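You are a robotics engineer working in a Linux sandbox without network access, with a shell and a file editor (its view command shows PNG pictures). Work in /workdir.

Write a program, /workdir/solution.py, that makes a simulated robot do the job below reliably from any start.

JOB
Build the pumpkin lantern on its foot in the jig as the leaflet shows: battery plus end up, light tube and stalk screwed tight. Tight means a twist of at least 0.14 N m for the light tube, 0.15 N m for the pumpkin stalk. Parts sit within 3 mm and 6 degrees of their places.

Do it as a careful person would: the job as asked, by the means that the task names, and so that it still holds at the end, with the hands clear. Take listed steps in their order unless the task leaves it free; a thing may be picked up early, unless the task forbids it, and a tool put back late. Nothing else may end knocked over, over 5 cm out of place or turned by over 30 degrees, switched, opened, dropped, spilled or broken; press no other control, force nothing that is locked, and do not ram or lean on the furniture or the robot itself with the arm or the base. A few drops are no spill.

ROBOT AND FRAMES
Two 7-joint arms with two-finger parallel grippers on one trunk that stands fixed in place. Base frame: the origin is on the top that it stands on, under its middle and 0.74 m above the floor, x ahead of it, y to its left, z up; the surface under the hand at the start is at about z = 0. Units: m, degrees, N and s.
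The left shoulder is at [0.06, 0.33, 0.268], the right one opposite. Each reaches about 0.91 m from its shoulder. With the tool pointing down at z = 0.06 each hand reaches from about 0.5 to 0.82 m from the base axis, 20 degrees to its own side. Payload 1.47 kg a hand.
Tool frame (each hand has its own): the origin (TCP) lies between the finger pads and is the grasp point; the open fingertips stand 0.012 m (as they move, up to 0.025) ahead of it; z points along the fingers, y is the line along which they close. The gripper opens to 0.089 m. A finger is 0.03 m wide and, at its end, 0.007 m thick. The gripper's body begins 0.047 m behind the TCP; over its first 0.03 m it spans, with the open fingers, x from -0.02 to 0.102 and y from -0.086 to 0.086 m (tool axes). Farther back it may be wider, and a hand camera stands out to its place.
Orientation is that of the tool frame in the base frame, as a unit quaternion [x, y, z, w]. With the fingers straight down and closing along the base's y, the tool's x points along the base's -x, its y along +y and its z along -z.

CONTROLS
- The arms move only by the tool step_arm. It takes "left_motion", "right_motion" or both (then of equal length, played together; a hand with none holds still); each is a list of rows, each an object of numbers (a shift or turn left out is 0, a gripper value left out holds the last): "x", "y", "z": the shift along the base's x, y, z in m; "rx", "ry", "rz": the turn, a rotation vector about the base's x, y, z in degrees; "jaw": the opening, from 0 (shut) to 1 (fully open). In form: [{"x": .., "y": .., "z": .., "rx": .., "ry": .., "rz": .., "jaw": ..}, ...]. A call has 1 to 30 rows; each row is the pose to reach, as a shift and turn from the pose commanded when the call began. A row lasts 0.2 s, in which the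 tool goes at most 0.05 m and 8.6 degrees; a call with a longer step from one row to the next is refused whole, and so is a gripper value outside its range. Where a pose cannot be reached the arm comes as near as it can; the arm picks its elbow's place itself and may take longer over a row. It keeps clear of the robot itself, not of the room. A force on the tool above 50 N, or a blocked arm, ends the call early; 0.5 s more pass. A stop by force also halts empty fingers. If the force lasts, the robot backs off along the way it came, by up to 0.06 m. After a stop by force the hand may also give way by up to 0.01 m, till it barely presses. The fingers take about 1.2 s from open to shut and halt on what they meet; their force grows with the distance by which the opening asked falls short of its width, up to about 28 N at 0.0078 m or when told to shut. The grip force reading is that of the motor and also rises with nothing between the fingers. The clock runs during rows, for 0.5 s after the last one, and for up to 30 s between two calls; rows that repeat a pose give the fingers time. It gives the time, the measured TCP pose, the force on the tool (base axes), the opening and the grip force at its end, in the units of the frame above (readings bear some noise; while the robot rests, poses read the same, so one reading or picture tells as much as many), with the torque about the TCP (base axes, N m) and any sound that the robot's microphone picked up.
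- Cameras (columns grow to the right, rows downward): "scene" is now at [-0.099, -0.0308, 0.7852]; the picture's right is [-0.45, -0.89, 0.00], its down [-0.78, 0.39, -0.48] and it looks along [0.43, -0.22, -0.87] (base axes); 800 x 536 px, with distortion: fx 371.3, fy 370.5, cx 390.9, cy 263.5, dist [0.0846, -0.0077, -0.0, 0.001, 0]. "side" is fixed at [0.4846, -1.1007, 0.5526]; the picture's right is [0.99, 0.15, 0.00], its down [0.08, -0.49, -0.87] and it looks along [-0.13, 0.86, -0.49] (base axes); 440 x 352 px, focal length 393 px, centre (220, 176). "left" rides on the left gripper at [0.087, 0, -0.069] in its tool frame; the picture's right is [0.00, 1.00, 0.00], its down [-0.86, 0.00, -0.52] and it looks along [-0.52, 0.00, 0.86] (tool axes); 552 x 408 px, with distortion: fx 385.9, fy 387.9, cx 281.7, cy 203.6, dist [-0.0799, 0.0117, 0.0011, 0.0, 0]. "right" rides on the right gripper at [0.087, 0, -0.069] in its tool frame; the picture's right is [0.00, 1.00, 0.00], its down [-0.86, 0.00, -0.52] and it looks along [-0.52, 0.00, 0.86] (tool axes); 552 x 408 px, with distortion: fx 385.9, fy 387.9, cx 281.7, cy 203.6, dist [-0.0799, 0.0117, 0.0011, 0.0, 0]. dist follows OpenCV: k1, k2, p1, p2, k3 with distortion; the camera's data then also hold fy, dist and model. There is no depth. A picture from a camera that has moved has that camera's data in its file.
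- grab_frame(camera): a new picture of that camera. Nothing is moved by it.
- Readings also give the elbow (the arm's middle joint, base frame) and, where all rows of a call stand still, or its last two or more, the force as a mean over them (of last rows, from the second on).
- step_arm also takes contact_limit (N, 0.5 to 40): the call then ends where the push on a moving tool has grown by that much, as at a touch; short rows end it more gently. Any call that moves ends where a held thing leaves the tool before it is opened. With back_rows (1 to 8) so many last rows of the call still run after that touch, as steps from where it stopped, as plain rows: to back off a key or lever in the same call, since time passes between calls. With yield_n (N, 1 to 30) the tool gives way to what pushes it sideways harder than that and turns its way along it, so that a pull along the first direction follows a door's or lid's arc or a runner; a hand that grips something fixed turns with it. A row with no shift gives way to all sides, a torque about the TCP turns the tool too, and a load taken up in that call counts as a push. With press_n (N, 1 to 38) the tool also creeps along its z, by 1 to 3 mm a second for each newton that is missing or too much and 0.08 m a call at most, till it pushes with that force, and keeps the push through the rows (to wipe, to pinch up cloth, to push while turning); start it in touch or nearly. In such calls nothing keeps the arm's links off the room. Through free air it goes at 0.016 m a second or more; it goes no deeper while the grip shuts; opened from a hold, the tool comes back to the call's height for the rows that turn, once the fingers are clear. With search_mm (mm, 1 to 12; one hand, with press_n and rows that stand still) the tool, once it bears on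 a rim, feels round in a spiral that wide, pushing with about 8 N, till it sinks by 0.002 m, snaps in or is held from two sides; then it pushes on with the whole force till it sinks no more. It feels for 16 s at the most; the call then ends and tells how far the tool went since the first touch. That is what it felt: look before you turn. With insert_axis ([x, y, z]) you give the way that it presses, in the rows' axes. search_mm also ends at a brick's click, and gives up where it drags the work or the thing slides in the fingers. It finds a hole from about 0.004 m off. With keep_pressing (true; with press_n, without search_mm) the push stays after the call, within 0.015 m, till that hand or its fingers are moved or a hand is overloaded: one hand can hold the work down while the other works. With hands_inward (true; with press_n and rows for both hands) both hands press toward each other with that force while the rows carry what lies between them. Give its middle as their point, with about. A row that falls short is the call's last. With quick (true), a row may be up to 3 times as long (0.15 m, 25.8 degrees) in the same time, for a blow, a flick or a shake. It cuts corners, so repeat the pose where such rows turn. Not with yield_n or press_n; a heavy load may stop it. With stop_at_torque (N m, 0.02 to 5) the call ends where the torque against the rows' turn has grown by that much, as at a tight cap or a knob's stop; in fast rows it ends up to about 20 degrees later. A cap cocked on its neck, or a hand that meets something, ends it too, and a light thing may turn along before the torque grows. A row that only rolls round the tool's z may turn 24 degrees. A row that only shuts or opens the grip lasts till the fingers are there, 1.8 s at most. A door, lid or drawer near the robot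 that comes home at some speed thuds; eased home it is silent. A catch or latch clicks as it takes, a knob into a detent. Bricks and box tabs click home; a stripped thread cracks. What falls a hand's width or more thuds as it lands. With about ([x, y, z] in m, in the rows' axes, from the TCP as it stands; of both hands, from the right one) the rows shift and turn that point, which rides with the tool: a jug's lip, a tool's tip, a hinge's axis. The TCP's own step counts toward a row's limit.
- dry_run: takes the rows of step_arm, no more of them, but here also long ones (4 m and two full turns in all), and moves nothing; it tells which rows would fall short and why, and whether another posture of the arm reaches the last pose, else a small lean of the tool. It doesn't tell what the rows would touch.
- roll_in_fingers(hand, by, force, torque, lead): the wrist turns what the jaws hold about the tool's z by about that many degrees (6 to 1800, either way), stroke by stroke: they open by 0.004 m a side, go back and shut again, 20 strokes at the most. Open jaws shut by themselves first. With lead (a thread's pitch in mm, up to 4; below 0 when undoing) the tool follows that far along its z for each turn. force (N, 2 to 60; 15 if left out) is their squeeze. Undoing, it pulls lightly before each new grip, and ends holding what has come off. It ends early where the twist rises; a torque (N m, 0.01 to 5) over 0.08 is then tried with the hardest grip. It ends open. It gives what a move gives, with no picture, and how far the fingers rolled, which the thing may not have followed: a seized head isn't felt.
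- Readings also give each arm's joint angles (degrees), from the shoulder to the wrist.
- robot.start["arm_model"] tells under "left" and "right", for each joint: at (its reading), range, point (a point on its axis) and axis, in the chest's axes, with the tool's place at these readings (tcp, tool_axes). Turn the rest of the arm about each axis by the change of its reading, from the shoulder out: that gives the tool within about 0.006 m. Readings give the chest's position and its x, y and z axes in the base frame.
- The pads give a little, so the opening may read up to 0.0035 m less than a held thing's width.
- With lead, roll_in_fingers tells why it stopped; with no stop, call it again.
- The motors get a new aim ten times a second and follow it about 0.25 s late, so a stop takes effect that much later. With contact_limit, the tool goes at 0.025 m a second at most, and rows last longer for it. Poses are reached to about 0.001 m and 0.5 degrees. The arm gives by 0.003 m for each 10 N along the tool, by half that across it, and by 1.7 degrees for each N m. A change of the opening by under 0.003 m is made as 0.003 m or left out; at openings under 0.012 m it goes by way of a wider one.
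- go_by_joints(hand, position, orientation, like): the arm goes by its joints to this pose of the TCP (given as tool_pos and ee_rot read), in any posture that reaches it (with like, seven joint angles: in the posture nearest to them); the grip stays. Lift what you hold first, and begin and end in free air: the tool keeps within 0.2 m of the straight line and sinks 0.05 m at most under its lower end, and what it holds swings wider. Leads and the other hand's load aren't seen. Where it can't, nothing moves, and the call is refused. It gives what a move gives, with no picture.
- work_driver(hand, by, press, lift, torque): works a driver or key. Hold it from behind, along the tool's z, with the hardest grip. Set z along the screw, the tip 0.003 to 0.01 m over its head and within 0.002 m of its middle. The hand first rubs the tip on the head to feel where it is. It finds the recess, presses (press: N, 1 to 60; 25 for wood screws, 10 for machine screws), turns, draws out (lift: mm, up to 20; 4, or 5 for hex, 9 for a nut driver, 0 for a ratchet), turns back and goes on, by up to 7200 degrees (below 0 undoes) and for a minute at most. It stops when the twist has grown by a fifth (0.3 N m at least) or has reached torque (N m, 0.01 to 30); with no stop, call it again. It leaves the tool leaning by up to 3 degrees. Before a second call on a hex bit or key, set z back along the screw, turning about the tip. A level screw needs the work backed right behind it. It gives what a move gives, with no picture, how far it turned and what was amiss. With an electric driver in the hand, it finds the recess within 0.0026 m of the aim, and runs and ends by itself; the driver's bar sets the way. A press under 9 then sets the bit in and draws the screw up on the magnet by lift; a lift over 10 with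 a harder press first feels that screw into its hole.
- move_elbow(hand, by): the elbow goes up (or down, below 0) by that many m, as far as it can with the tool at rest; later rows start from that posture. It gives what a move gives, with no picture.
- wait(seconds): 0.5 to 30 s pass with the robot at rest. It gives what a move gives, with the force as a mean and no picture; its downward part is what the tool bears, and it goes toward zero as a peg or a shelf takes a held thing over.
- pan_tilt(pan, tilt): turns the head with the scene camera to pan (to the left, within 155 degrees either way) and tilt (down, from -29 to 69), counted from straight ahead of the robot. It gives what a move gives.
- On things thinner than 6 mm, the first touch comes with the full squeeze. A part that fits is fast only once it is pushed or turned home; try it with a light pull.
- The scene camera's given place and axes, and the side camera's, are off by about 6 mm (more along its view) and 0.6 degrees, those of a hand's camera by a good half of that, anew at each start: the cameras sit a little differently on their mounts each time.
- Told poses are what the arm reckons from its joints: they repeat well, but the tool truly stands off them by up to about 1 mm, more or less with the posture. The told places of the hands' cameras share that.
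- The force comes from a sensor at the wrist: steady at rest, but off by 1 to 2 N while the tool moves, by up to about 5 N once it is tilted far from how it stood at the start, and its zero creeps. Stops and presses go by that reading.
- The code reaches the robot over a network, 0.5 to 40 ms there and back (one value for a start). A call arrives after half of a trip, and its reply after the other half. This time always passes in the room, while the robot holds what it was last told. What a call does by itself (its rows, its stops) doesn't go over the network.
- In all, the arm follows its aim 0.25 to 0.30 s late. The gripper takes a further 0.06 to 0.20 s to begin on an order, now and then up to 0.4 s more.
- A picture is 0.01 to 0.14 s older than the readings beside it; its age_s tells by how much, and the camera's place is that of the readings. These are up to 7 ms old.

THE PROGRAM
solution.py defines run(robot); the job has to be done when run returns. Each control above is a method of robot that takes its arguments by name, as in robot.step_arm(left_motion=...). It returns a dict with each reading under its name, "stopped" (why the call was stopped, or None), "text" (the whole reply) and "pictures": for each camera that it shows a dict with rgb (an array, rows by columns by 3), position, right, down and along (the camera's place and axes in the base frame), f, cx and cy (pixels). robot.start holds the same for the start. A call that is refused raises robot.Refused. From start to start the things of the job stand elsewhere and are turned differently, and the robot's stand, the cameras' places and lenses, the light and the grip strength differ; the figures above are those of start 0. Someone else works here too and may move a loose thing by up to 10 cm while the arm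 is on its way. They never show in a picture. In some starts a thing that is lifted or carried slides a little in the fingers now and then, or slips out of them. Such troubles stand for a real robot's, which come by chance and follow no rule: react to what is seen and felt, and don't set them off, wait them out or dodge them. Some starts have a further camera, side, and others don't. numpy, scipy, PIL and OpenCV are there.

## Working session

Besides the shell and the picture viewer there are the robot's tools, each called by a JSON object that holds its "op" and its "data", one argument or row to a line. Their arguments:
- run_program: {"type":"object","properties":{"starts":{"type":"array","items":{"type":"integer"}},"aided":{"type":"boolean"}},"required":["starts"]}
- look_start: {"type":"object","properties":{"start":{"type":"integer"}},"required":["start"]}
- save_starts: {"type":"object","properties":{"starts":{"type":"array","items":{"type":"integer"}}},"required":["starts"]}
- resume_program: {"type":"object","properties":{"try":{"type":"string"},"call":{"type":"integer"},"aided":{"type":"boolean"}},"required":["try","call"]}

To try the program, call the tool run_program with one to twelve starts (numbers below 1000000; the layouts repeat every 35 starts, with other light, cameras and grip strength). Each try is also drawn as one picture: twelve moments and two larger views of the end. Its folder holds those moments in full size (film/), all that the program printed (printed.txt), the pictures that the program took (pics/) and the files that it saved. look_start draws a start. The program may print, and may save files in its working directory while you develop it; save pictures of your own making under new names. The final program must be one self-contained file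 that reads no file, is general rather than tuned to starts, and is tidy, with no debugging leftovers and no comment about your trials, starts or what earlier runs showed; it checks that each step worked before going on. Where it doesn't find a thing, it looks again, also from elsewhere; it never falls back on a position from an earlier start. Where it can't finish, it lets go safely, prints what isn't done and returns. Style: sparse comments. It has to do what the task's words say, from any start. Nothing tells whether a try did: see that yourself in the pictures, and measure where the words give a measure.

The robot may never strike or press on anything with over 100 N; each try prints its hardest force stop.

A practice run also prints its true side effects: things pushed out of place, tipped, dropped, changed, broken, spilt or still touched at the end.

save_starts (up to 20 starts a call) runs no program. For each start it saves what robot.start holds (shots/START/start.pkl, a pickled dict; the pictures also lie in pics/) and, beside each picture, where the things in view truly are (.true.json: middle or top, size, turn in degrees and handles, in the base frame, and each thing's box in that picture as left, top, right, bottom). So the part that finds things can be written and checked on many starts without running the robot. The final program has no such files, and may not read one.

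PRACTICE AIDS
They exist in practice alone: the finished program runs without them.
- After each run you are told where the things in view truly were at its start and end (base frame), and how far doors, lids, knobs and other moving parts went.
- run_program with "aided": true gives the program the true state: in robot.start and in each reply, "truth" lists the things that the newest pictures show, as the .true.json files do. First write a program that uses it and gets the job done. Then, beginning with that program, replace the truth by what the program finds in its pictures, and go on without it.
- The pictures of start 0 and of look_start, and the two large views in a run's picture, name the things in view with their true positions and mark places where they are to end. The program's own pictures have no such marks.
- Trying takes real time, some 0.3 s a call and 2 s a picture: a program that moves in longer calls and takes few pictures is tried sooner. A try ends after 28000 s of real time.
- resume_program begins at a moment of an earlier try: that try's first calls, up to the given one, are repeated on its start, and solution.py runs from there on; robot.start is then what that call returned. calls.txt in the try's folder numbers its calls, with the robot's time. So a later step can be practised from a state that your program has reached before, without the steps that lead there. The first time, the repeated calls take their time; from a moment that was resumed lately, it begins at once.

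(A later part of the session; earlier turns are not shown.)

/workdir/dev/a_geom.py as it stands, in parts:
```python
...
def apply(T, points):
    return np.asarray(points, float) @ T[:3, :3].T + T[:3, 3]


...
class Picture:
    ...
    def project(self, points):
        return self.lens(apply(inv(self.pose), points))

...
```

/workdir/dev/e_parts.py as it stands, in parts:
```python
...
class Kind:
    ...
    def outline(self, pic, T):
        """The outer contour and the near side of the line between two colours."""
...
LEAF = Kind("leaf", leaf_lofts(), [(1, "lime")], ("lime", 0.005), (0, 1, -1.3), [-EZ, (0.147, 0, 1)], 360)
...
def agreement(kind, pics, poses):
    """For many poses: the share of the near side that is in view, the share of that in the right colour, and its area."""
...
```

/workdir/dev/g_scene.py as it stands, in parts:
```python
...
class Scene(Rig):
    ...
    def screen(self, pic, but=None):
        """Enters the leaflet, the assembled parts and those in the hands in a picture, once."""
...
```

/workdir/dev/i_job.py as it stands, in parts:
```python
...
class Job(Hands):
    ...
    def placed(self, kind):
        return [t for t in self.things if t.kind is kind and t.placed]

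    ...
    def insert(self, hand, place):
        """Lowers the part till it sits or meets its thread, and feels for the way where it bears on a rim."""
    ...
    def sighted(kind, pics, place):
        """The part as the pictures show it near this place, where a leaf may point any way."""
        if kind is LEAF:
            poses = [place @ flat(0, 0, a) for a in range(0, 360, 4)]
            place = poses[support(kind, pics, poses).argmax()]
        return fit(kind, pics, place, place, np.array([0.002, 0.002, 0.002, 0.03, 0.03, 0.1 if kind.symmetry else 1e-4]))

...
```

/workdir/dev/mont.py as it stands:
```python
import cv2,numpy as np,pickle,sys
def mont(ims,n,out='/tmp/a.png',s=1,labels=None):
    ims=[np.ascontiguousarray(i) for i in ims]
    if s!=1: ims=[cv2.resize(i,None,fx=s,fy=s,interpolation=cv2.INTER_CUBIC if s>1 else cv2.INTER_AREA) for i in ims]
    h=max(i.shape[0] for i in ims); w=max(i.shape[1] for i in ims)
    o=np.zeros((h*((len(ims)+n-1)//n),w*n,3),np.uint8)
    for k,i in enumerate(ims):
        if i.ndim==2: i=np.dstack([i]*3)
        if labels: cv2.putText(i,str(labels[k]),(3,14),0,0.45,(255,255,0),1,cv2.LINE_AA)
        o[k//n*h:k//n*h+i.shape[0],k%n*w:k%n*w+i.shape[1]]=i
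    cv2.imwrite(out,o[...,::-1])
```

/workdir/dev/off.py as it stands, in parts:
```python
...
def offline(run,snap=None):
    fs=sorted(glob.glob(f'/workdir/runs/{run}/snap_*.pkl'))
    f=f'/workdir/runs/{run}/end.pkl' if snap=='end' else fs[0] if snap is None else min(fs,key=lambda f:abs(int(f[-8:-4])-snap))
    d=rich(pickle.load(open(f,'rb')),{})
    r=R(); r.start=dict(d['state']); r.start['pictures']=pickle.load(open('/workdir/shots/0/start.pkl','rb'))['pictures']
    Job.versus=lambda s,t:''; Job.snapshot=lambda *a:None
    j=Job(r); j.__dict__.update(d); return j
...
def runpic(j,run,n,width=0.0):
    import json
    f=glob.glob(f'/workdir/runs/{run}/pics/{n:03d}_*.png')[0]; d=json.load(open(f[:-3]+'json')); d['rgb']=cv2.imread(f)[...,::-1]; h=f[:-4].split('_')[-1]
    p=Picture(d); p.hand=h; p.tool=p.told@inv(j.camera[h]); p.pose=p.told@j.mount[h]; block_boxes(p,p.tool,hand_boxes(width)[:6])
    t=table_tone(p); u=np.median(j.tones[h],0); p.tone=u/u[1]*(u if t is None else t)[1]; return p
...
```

```bash
cd /workdir; for s in 25 27 28 29 30 31 32 17; do echo == $s; awk '/=== add leaf/{p=1} p' runs/039_start$s/log.txt | grep "align\|turned\|tighten\|proud\|TROUBLE\|PRESS" | tr -d "(),'" | awk '/tighten/{printf "%s ", $3; t=1; next} {if(t)print ""; t=0; print}' | sed 's/pumpkin//g; s/  */ /g' | cut -c1-170; done
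```

```text
== 25
[733] align q0.78 s1.00 off -2.9 [ 0.59 0.15 -1.04] [crown 34.0 leaf -130.0 tube -178.0 stalk -48.0 foot -137.0] -137.2
0.02 0.04 0.06 0.07 0.06 0.08 0.15 0.14 0.14 0.17 0.13 0.15 0.14 0.13 0.15 0.16 0.14 0.15 0.15 0.16 0.15 0.18 0.19 0.18 0.18 0.21 0.14 0.22 0.23 
[955] proud -0.5977671497497394 True
[959] align q0.93 s0.51 off 4.7 [-0.43 -0.02 -0.84] [crown 32.0 leaf -135.0 tube -178.0 stalk 25.0 foot -137.0] -137.2
[968] turned left [ 30.74 3.19 152.16] F [0.4 0.8 0.2] M [-0.09 0.04 0.01] 0.0321 False []
[973] align q0.95 s0.51 off 2.4 [-0.05 -0.45 -1.1 ] [crown 34.0 leaf -133.0 tube -176.0 stalk 27.0 foot -135.0] -137.2
[980] turned left [ 30.88 3.33 151.56] F [-0.3 0.4 -0.3] M [-0.06 0.01 0.01] 0.0321 False []
[985] align q0.94 s0.51 off 1.7 [-0.32 -0.12 -1.12] [crown 35.0 leaf -132.0 tube -175.0 stalk 28.0 foot -134.0] -137.2
[993] turned left [ 30.9 2.77 151.56] F [ 0.7 -0.2 -0.1] M [-0.06 0.05 -0.01] 0.0321 False []
[998] align q0.89 s0.51 off 2.4 [-0.7 -0.26 -0.43] [crown 35.0 leaf -132.0 tube -175.0 stalk 28.0 foot -134.0] -137.2
[1005] turned left [ 31.33 2.64 151.46] F [ 1. -0.2 -0.1] M [-0.1 0.01 -0.04] 0.0321 False []
[1010] align q0.95 s0.51 off 1.3 [-0.7 0.18 -1.11] [crown 35.0 leaf -132.0 tube -175.0 stalk 28.0 foot -134.0] -137.2
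0.03 0.03 0.03 0.049999999999999996 0.04 0.08 0.19999999999999998 0.13999999999999999 0.13999999999999999 0.18 0.16 0.16 0.24 
[1039] align q0.93 s0.51 off -2.0 [-0.42 -0.13 -1.03] [crown 32.0 leaf -136.0 tube -178.0 stalk 24.0 foot -137.0] -137.2
0.11 0.11 0.1 0.1 0.19 0.15 0.16999999999999998 0.21 0.16 0.15 0.16999999999999998 0.15 0.13 0.18 0.19 0.16999999999999998 0.22999999999999998 
[1073] align q0.96 s0.51 off -0.7 [-0.53 0.01 -1.3 ] [crown 31.0 leaf -137.0 tube -178.0 stalk 21.0 foot -137.0] -137.2
[1078] TROUBLE run None | 
== 27
[708] align q0.62 s1.00 off -0.7 [ 1.37 -0.45 -0.76] [crown -105.0 leaf -132.0 tube -167.0 stalk -47.0 foot -137.0] -137.1
0.05 0.05 0.04 0.05 0.07 0.13 0.2 0.17 0.19 0.22 0.23 
[933] proud -0.6684687852751281 True
[938] align q0.95 s0.51 off 6.5 [ 0.91 -0.32 -1.54] [crown -107.0 leaf -137.0 tube -167.0 stalk -65.0 foot -137.0] -137.3
[947] turned left [ 29.61 4.96 151.79] F [-1.3 1.5 1.8] M [0. 0.13 0.03] 0.0319 False []
[952] align q0.61 s0.50 off -0.8 [-0.8 0.6 -0.83] [crown -105.0 leaf -134.0 tube -165.0 stalk -62.0 foot -134.0] -137.3
0.04 0.04 0.05 0.06 0.11 0.22 0.25 
[976] align q0.95 s0.51 off -0.3 [ 1.2 -0.19 -1.57] [crown -107.0 leaf -137.0 tube -167.0 stalk -66.0 foot -137.0] -137.3
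0.13 0.17 0.2 0.13 0.17 0.18 0.15 0.2 0.19 0.24 
[1003] align q0.94 s0.50 off 0.1 [ 0.8 -0.13 -1.19] [crown -108.0 leaf -138.0 tube -167.0 stalk -68.0 foot -137.0] -137.3
[1009] TROUBLE run None | 
== 28
[735] align q0.88 s1.00 off 0.5 [-0.62 0.19 -0.52] [crown 83.0 leaf -133.0 tube -122.0 stalk -124.0 foot -136.0] -137.2
0.030000000000000002 0.02 0.05 0.08 0.06999999999999999 0.08 0.13 0.13 0.14 0.16 0.16 0.16 0.16 0.18000000000000002 0.16 0.2 0.18000000000000002 0.19 0.23 
[955] proud 0.5283034455932645 True
[960] align q0.95 s0.52 off 7.1 [-0.6 0.34 -0.55] [crown 80.0 leaf -137.0 tube -122.0 stalk -176.0 foot -137.0] -137.0
[970] turned right [ 31.03 2.68 152.09] F [-1.6 0. 1.1] M [ 0.2 -0.08 0.02] 0.0319 False []
[976] align q0.96 s0.55 off 4.1 [-0.89 -0.46 -0.99] [crown 82.0 leaf -134.0 tube -120.0 stalk -173.0 foot -135.0] -137.0
[985] turned right [ 31.87 2.85 151.69] F [-0.7 0.5 1.2] M [ 0.17 -0.03 0.03] 0.0319 False []
[992] align q0.92 s0.54 off 4.1 [-0.64 -0.71 -0.85] [crown 83.0 leaf -134.0 tube -120.0 stalk -173.0 foot -135.0] -137.0
[1002] turned right [ 31.78 3.34 151.89] F [-0.8 -0.3 1.1] M [ 0.2 -0.02 0.03] 0.0319 False []
[1007] align q0.94 s0.55 off 3.5 [-1.05 -0.28 -1.04] [crown 83.0 leaf -133.0 tube -120.0 stalk -173.0 foot -134.0] -137.0
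[1016] turned right [ 31.75 2.14 152.69] F [-1.2 -0.1 1.1] M [ 0.12 -0.01 0.03] 0.0319 False []
[1023] align q0.93 s0.50 off 3.6 [-0.36 -0.16 -0.49] [crown 83.0 leaf -133.0 tube -119.0 stalk -172.0 foot -134.0] -137.0
[1032] turned right [ 30.81 2.74 151.89] F [-1.5 0.7 1.6] M [0.13 0.01 0.03] 0.0319 False []
[1039] align q0.00 s0.00 off -8.0 [0. 0. 0.] [crown 84.0 leaf -133.0 tube -119.0 stalk -172.0 foot -134.0] -137.0
[1043] align q0.93 s0.55 off 2.8 [-1.13 -0.34 -0.97] [crown 84.0 leaf -133.0 tube -119.0 stalk -172.0 foot -134.0] -137.0
[1051] turned right [ 31.35 3.61 152.09] F [-0.9 0.9 1.1] M [ 0.15 -0.03 0.02] 0.0319 False []
[1057] align q0.93 s0.50 off 2.7 [-0.76 -0.1 -0.33] [crown 84.0 leaf -132.0 tube -119.0 stalk -172.0 foot -134.0] -137.0
[1066] turned right [ 30.6 2.81 152.09] F [-1.3 0.1 0.9] M [ 0.17 -0.02 0.01] 0.0319 False []
[1074] align q0.96 s0.50 off 1.4 [-0.59 0.13 -0.97] [crown 84.0 leaf -132.0 tube -119.0 stalk -172.0 foot -134.0] -137.0
0.02 0.030000000000000002 0.02 0.06 0.08 0.08 0.09999999999999999 0.11 0.11 0.09999999999999999 0.09 0.09999999999999999 0.09999999999999999 0.09 0.05 0.09 0.06 0.09 0.09
[1131] align q0.95 s0.51 off -0.2 [-0.58 0.4 -0.82] [crown 80.0 leaf -137.0 tube -122.0 stalk -178.0 foot -137.0] -137.0
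0.14 0.15000000000000002 0.18000000000000002 0.12000000000000001 0.12000000000000001 0.15000000000000002 0.13 0.13 0.15000000000000002 0.13 0.11 0.09999999999999999 0.11 
[1192] align q0.92 s0.52 off 0.7 [-0.73 -0.06 -1.19] [crown 80.0 leaf -138.0 tube -122.0 stalk 179.0 foot -137.0] -137.0
[1197] TROUBLE run None | 
== 29
[737] align q0.54 s1.00 off -0.3 [-0.08 0.65 -0.67] [crown 154.0 leaf -132.0 tube 164.0 stalk -9.0 foot -136.0] -137.1
0.04 0.03 0.04 0.07 0.07 0.16 0.19 0.2 0.17 0.19 0.2 0.19 0.19 0.2 0.21 0.2 0.22 0.23 
[962] proud -1.0141602801983507 True
[967] align q0.92 s0.44 off 11.6 [ 0.58 0.6 -1.18] [crown 152.0 leaf -141.0 tube 163.0 stalk 26.0 foot -137.0] -137.1
[977] turned right [ 29.61 2.76 152.25] F [-1.2 0.8 0.6] M [0.1 0.11 0.01] 0.0319 False []
[984] align q0.00 s0.00 off -8.0 [0. 0. 0.] [crown 155.0 leaf -138.0 tube 166.0 stalk 29.0 foot -134.0] -137.1
[987] align q0.86 s0.50 off 9.4 [ 1.28 -0.37 -0.8 ] [crown 155.0 leaf -138.0 tube 166.0 stalk 29.0 foot -134.0] -137.1
[996] turned right [ 30.17 4.83 153.05] F [-1.2 1. 1. ] M [0.03 0.02 0.01] 0.0319 False []
[1003] align q0.86 s0.50 off 8.6 [ 1.11 0.03 -0.75] [crown 156.0 leaf -137.0 tube 166.0 stalk 30.0 foot -134.0] -137.1
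[1013] turned right [ 29.85 4.04 152.45] F [-1.7 1.3 1.9] M [0.06 0.02 0.02] 0.0319 False []
[1019] align q0.00 s0.00 off -8.0 [0. 0. 0.] [crown 156.0 leaf -137.0 tube 166.0 stalk 30.0 foot -133.0] -137.1
[1023] align q0.92 s0.54 off 6.0 [ 0.98 -0.78 -1.61] [crown 156.0 leaf -137.0 tube 166.0 stalk 30.0 foot -133.0] -137.1
[1032] turned right [ 31.31 4.59 152.55] F [-0.7 1.2 0.2] M [0.07 0.01 0.01] 0.0319 False []
[1039] align q0.89 s0.53 off 4.9 [ 0.39 -0.33 -1.16] [crown 157.0 leaf -136.0 tube 167.0 stalk 30.0 foot -133.0] -137.1
[1047] turned right [ 30.08 3.55 152.55] F [-1.6 0.9 0.2] M [0.08 0.03 0.02] 0.0319 False []
[1052] align q0.75 s0.53 off 4.3 [ 1.13 0.95 -1.11] [crown 157.0 leaf -136.0 tube 167.0 stalk 30.0 foot -133.0] -137.1
[1059] turned right [ 29.11 2.81 152.15] F [-1.7 1. 0.5] M [0.1 0.05 0.02] 0.0319 False []
[1066] align q0.70 s0.52 off 1.5 [ 0.06 0.54 -1.56] [crown 157.0 leaf -136.0 tube 167.0 stalk 31.0 foot -133.0] -137.1
[1075] turned right [ 30.17 2.92 152.05] F [-1.4 1.3 0.4] M [0.08 0.03 0.02] 0.0319 False []
[1077] TROUBLE add the leaf does not point the right way | align_leaf:2355 < add:2381
[1080] TROUBLE run None | 
== 30
[789] align q0.88 s1.00 off -0.7 [ 0.17 0.47 -1.77] [crown 169.0 leaf -87.0 tube 93.0 stalk -101.0 foot -92.0] -91.9
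0.04 0.04 0.04 0.060000000000000005 0.07 0.18 0.19 0.19 0.19999999999999998 0.24 
[996] proud -0.2278608166414453 True
[1002] align q0.95 s0.51 off 10.4 [ 0.69 -0.36 -0.6 ] [crown 170.0 leaf -95.0 tube 94.0 stalk -51.0 foot -92.0] -91.9
[1012] turned right [ 31.4 4.39 151.63] F [-2.4 0.4 1.6] M [-0.11 0.03 0.03] 0.0319 False []
[1017] align q0.93 s0.51 off 6.9 [ 0.43 -0.68 -0.44] [crown 172.0 leaf -93.0 tube 97.0 stalk -48.0 foot -90.0] -91.9
[1025] turned right [ 31.63 3.7 152.83] F [-2.8 0.1 1.7] M [-0.1 -0.01 0.01] 0.0319 False []
[1030] align q0.96 s0.51 off 6.4 [ 0.73 -0.47 -0.52] [crown 173.0 leaf -92.0 tube 97.0 stalk -47.0 foot -89.0] -91.9
[1038] turned right [ 31.4 4.39 152.33] F [-2.5 0. 1.7] M [-0.05 0.01 0.02] 0.0319 False []
[1043] align q0.93 s0.51 off 5.8 [ 1.03 -0.26 -0.59] [crown 174.0 leaf -91.0 tube 97.0 stalk -47.0 foot -89.0] -91.9
[1051] turned right [ 30.71 4.17 152.33] F [-2.6 0.5 -0.2] M [-0.07 -0.01 0.03] 0.0319 False []
[1056] align q0.96 s0.51 off 4.5 [ 0.41 -0.18 -0.72] [crown 175.0 leaf -90.0 tube 98.0 stalk -46.0 foot -88.0] -91.9
[1064] turned right [ 30.62 3.96 151.83] F [-2.7 0.4 -0.1] M [-0.05 0. 0.05] 0.0319 False []
[1069] align q0.95 s0.51 off 4.0 [ 0.7 0.24 -0.88] [crown 175.0 leaf -89.0 tube 98.0 stalk -45.0 foot -88.0] -91.9
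[1076] turned right [ 30.41 4.26 152.53] F [-3.4 0.7 -0.4] M [-0.06 0.03 0.03] 0.0319 False []
[1082] align q0.95 s0.51 off 3.0 [ 0.18 -0.29 -0.74] [crown 176.0 leaf -89.0 tube 98.0 stalk -45.0 foot -88.0] -91.9
[1089] turned right [ 30.71 4.07 151.93] F [-2.6 0.6 -1.2] M [-0.14 0.01 0.04] 0.0316 False []
[1095] align q0.93 s0.52 off 3.0 [ 0.34 0.06 -0.8 ] [crown 176.0 leaf -88.0 tube 98.0 stalk -45.0 foot -88.0] -91.9
[1103] turned right [ 31.14 3.18 151.03] F [-2.3 1.4 -0.6] M [-0.1 -0.04 0.03] 0.0319 False []
[1108] align q0.91 s0.51 off 2.8 [ 0.68 -0.07 -0.51] [crown 176.0 leaf -88.0 tube 98.0 stalk -44.0 foot -88.0] -91.9
[1116] turned right [ 30.62 3.86 151.83] F [-2.9 0.6 -0.3] M [-0.07 0.04 0.03] 0.0319 False []
[1118] TROUBLE add the leaf does not point the right way | align_leaf:2355 < add:2381
[1121] TROUBLE run None | 
== 31
[800] align q0.82 s1.00 off -0.0 [-0.41 1.08 -2.39] [crown 4.0 leaf -88.0 tube 82.0 stalk 63.0 foot -92.0] -92.1
0.08 0.08 0.21 0.18 0.19999999999999998 0.22 0.22 0.25 
[1044] proud -0.01622222916758398 True
[1049] align q0.96 s0.51 off 15.6 [-0.14 0.4 -0.48] [crown -2.0 leaf -100.0 tube 82.0 stalk 41.0 foot -92.0] -92.1
[1058] turned right [ 30.63 2.93 152.44] F [-2.5 -0.6 2.7] M [0. 0.05 0.05] 0.0319 False []
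[1063] align q0.94 s0.51 off 12.5 [ 0.23 -0.32 -0.43] [crown 1.0 leaf -97.0 tube 84.0 stalk 44.0 foot -90.0] -92.1
[1072] turned right [ 30.61 3.43 152.34] F [-2.2 -0.2 2.5] M [-0.02 0.04 0.04] 0.0319 False []
[1077] align q0.92 s0.51 off 11.7 [ 0.06 -0.23 -0.13] [crown 2.0 leaf -97.0 tube 84.0 stalk 44.0 foot -89.0] -92.1
[1085] turned right [ 31.42 3.16 152.64] F [-2. 0. 2.4] M [0.02 0.04 0.02] 0.0319 False []
[1091] align q0.95 s0.51 off 11.3 [ 0.5 0.11 -0.41] [crown 2.0 leaf -96.0 tube 85.0 stalk 45.0 foot -89.0] -92.1
[1099] turned right [ 30.39 3.92 152.34] F [-2.1 -0.3 2.1] M [0.01 0.05 0.02] 0.0319 False []
[1104] align q0.90 s0.51 off 10.9 [ 0.45 -0.1 -0.06] [crown 3.0 leaf -95.0 tube 85.0 stalk 45.0 foot -89.0] -92.1
[1113] turned right [ 30.66 4.63 152.34] F [-2.4 -0.6 2.5] M [-0.02 0.04 0.03] 0.0319 False []
[1118] align q0.96 s0.51 off 9.6 [ 0.34 -0.17 -0.62] [crown 3.0 leaf -95.0 tube 85.0 stalk 46.0 foot -89.0] -92.1
[1126] turned right [ 31.08 4.15 152.34] F [-1.9 -0.4 2.6] M [-0.01 0.07 0.03] 0.0319 False []
[1131] align q0.79 s0.53 off 9.4 [ 0.3 0.13 -0.06] [crown 4.0 leaf -94.0 tube 85.0 stalk 46.0 foot -89.0] -92.1
[1139] turned right [ 30.58 4.23 153.04] F [-2.3 -0.1 2.7] M [-0.04 0.03 0.03] 0.0319 False []
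[1144] align q0.92 s0.51 off 8.7 [ 0.31 -0.19 0.16] [crown 5.0 leaf -93.0 tube 85.0 stalk 47.0 foot -88.0] -92.1
[1152] turned right [ 31.11 3.35 152.74] F [-2.7 0.7 1.4] M [-0.04 0.06 0.04] 0.0319 False []
[1158] align q0.94 s0.50 off 7.5 [ 0.09 0.47 -0.76] [crown 5.0 leaf -93.0 tube 86.0 stalk 47.0 foot -88.0] -92.1
[1166] turned right [ 30.52 3.12 152.44] F [-2.1 0.3 1.2] M [-0.03 0.07 0.03] 0.0319 False []
[1169] TROUBLE add the leaf does not point the right way | align_leaf:2355 < add:2381
[1171] TROUBLE run None | 
== 32
[874] align q0.88 s1.00 off -1.8 [ 0.07 0.26 -0.58] [crown -61.0 leaf -41.0 tube 124.0 stalk -76.0 foot -47.0] -46.9
0.05 0.030000000000000002 0.039999999999999994 0.05 0.06 0.06 0.21000000000000002 0.2 0.2 0.22 0.2 0.2 0.2 0.21000000000000002 0.26999999999999996 
[1097] proud 0.06853308601442731 True
[1102] align q0.95 s0.50 off 4.9 [ 0.17 0.4 -0.77] [crown -60.0 leaf -44.0 tube 124.0 stalk -99.0 foot -47.0] -46.9
[1111] turned right [ 30.39 3.88 151.93] F [-2.6 -2.3 1.9] M [ 0.07 -0.18 0.04] 0.0316 False []
[1116] align q0.87 s0.51 off 2.8 [ 0.84 0.31 -0.6 ] [crown -58.0 leaf -42.0 tube 125.0 stalk -97.0 foot -45.0] -46.9
[1124] turned right [ 31.1 3.91 151.33] F [-2.7 -0.7 1.8] M [ 0.03 -0.12 0.04] 0.0319 False []
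[1129] align q0.94 s0.51 off 2.1 [ 0.5 0.13 -0.96] [crown -58.0 leaf -42.0 tube 126.0 stalk -96.0 foot -45.0] -46.9
[1137] turned right [ 30.39 4.03 152.43] F [-2.6 -1.8 1.3] M [ 0.04 -0.17 0.03] 0.0319 False []
[1142] align q0.92 s0.50 off 1.2 [ 0.7 0.09 -0.95] [crown -57.0 leaf -42.0 tube 126.0 stalk -96.0 foot -45.0] -46.9
0.05 0.08 0.08 0.14 0.16 0.14 0.13 0.15000000000000002 0.13 0.12000000000000001 0.09999999999999999 0.12000000000000001 0.09999999999999999 0.09 0.09999999999999999 0.13 
[1189] align q0.94 s0.50 off -2.2 [ 0.08 0.37 -1.07] [crown -60.0 leaf -44.0 tube 124.0 stalk -100.0 foot -47.0] -46.9
[1197] turned right [ 30.71 0.71 151.53] F [-1.7 0. 0.9] M [ 0.18 -0.2 0.04] 0.0319 False []
[1202] align q0.90 s0.51 off -2.3 [ 0.12 0.55 -0.75] [crown -60.0 leaf -45.0 tube 124.0 stalk -100.0 foot -47.0] -46.9
[1210] turned right [ 30.78 0.78 152.43] F [-2.2 0.2 0.7] M [ 0.12 -0.24 0.05] 0.0319 False []
[1215] align q0.90 s0.51 off -1.9 [ 0.3 0.66 -0.66] [crown -60.0 leaf -45.0 tube 124.0 stalk -100.0 foot -47.0] -46.9
0.14 0.21000000000000002 0.17 0.16 0.15000000000000002 0.15000000000000002 0.14 0.15000000000000002 0.13 0.15000000000000002 0.14 0.14 0.13 0.11 0.14 0.12000000000000001 
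[1267] align q0.96 s0.50 off -1.7 [ 0.04 0.06 -0.83] [crown -60.0 leaf -46.0 tube 124.0 stalk -102.0 foot -47.0] -46.9
[1273] TROUBLE run None | 
== 17
[768] align q0.89 s1.00 off -0.4 [ 0.05 0.37 -1.06] [crown 0.0 leaf -42.0 tube 87.0 stalk 51.0 foot -47.0] -47.0
0.019999999999999997 0.019999999999999997 0.03 0.03 0.01 0.13 0.25 
[987] proud -0.2334711773314957 True
[992] align q0.95 s0.50 off -0.1 [-1.03 0.5 -1.39] [crown 2.0 leaf -40.0 tube 86.0 stalk 44.0 foot -47.0] -47.0
0.09 0.09 0.16 0.16 0.17 0.19 0.17 0.18 0.21 0.15 0.16 0.16 0.17 0.22 0.18 0.19 0.21 0.24 
[1028] align q0.96 s0.51 off -5.0 [-0.98 0.72 -1.43] [crown 2.0 leaf -42.0 tube 86.0 stalk 41.0 foot -47.0] -47.0
[1036] turned right [ 29.5 0.78 152.13] F [ 0.5 2.4 -0.2] M [ 0.07 -0.12 -0.01] 0.032 False []
[1041] align q0.96 s0.51 off -4.8 [-1.24 0.91 -1.02] [crown 1.0 leaf -42.0 tube 87.0 stalk 41.0 foot -47.0] -47.0
[1049] turned right [ 28.86 0.97 151.93] F [0.1 2.2 0.1] M [ 0.1 -0.1 -0.01] 0.032 False []
[1054] align q0.96 s0.50 off -5.2 [-1.04 0.82 -1.33] [crown 1.0 leaf -42.0 tube 87.0 stalk 41.0 foot -47.0] -47.0
[1062] turned right [ 28.88 0.26 151.63] F [-0.2 2.3 -0.3] M [ 0.08 -0.12 -0.01] 0.032 False []
[1067] align q0.90 s0.51 off -4.9 [-1.06 0.62 -0.89] [crown 1.0 leaf -42.0 tube 87.0 stalk 41.0 foot -47.0] -47.0
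[1075] turned right [ 29.43 0.71 151.13] F [ 0.2 2.4 -0.3] M [ 0.07 -0.12 0. ] 0.032 False []
[1080] align q0.97 s0.51 off -4.3 [-1.06 0.74 -1.08] [crown 1.0 leaf -42.0 tube 87.0 stalk 41.0 foot -47.0] -47.0
[1088] turned right [ 29.87 0.3 151.53] F [-0.2 2.3 0.1] M [ 0.09 -0.07 -0.01] 0.032 False []
[1094] align q0.96 s0.51 off -4.9 [-0.92 0.31 -1.07] [crown 1.0 leaf -43.0 tube 87.0 stalk 41.0 foot -47.0] -47.0
[1102] turned right [ 29.6 0. 151.83] F [ 0.1 2.5 -0.3] M [ 0.06 -0.09 -0.01] 0.032 False []
[1107] align q0.93 s0.50 off -4.5 [-1.04 0.4 -1.18] [crown 1.0 leaf -43.0 tube 87.0 stalk 41.0 foot -47.0] -47.0
[1115] turned right [ 29.03 0.13 151.03] F [0.5 1.9 0.2] M [ 0.14 -0.12 -0.01] 0.032 False []
[1121] align q0.95 s0.51 off -3.8 [-0.98 0.84 -1.19] [crown 0.0 leaf -43.0 tube 87.0 stalk 41.0 foot -47.0] -47.0
[1128] turned right [ 29.39 -0.21 151.23] F [ 0.5 2.2 -0.1] M [ 0.1 -0.09 -0.02] 0.032 False []
[1134] align q0.90 s0.53 off -4.5 [-0.45 0.29 -1.07] [crown 0.0 leaf -43.0 tube 87.0 stalk 41.0 foot -47.0] -47.0
[1143] turned right [ 30.64 0.54 151.73] F [-0.9 2.5 0. ] M [ 0.03 -0.11 0. ] 0.032 False []
[1146] TROUBLE add the leaf does not point the right way | align_leaf:2355 < add:2383
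[1149] TROUBLE run None | 
```

```bash
cd /workdir/dev; cat > /tmp/t.py <<'E'
import sys; sys.path.insert(0,'/workdir/dev')
from off import *
run='039_start29'
j=offline(run,1077)
ns=sorted(int(os.path.basename(f).split('_')[0]) for f in glob.glob(f'/workdir/runs/{run}/pics/*.png'))
ims=[]
leaf,=j.placed(LEAF)
for n in ns[-9:]:
    p=runpic(j,run,n,0.046); j.screen(p,leaf); im=(255*(p.rgb/255.)**0.7).astype(np.uint8).copy()
    s=j.sighted(LEAF,[p],leaf.pose); print(n,s.quality,s.shown,agreement(LEAF,[p],[leaf.pose]))
    for q in p.project(apply(s.pose,LEAF.outline(p,s.pose)[0])): cv2.circle(im,tuple(np.round(q).astype(int)),0,(255,0,255))
    ims.append(im)
mont(ims,3,labels=[str(n) for n in ns[-9:]])
E
python3 /tmp/t.py; grep -B3 -A12 "cannot be brought" ../runs/039_start32/log.txt | cut -c1-200 | head -40
```

```text
542 0.9255034375120382 0.44217341436176044 (array([0.52]), array([0.94]), array([0.14]))
552 0.0 0.0 (array([0.45]), array([0.93]), array([0.11]))
555 0.8521308686641925 0.5009907422791787 (array([0.5]), array([0.8]), array([0.14]))
566 0.8635987380454302 0.5011602429090294 (array([0.5]), array([0.8]), array([0.14]))
576 0.0 0.0 (array([0.46]), array([1.]), array([0.11]))
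579 0.9223902839957374 0.5350383648350019 (array([0.54]), array([1.]), array([0.14]))
589 0.8874491233655665 0.5308488308297044 (array([0.53]), array([1.]), array([0.14]))
600 0.7498248498207343 0.5287085549815236 (array([0.53]), array([0.87]), array([0.14]))
611 0.7024612372009474 0.5190835292345165 (array([0.52]), array([0.99]), array([0.14]))
[93] === add battery 10
[135] pick battery left q0.79 d1.2 a0.0 tilt0 w0.014 True [ 0.05 -0.09  0.02] [15. 15.] | err [ 0.18 -0.04  0.26] tilt 0/0
[139] grip left 0.014 28.0
[141] TROUBLE add the battery cannot be brought to its place | hover:2131 < bring:2136 < add:2369
[141] === add battery 10
[141] TROUBLE add the battery cannot be brought to its place | hover:2131 < bring:2136 < add:2369
[141] === add battery 10
[141] TROUBLE add the battery cannot be brought to its place | hover:2131 < bring:2136 < add:2369
[141] === add battery 10
[177] held battery left ['l'] q0.96 s0.97 [0.72 0.48 0.51] [ 0.03 -1.27  0.02] | err [-0.2  -0.91 -0.14] tilt 1/0
[185] held battery left ['l', 'r'] q0.91 s0.71 [0.91 0.61 0.22] [ 0.07 -1.44  0.  ] | err [-0.05 -0.99  0.04] tilt 1/0
[206] pick battery left q0.78 d0.5 a0.0 tilt0 w0.014 True [0.23 0.06 0.02] [15. 15.] | err [-0.34  0.09  0.25] tilt 0/0
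[211] grip left 0.014 27.8
[218] held battery left ['l'] q0.88 s0.98 [ 0.68 -0.04  1.27] [ 0.31 -1.17 -0.01] | err [-0.22  0.39 -1.32] tilt 1/0
[224] down left [ 0.14 -0.28 -1.19] F [-0.5  0.6  0.8] M [-0.04 -0.05 -0.01] 0.0137 True []
[231] yaws [(' leaf', 60.0), (' tube', -32.0), (' foot', -45.0)] -45.1
[231] review [('battery', 0.84)]
[231] === add light tube 10
[245] pick light tube right q0.85 d0.1 a0.2 tilt0 w0.032 False [ 0.46 -0.5   0.02] [ 8.92 15.  ] | err [ 1.38 -0.56  0.63] tilt 90/90
[249] grip right 0.0325 27.6
```

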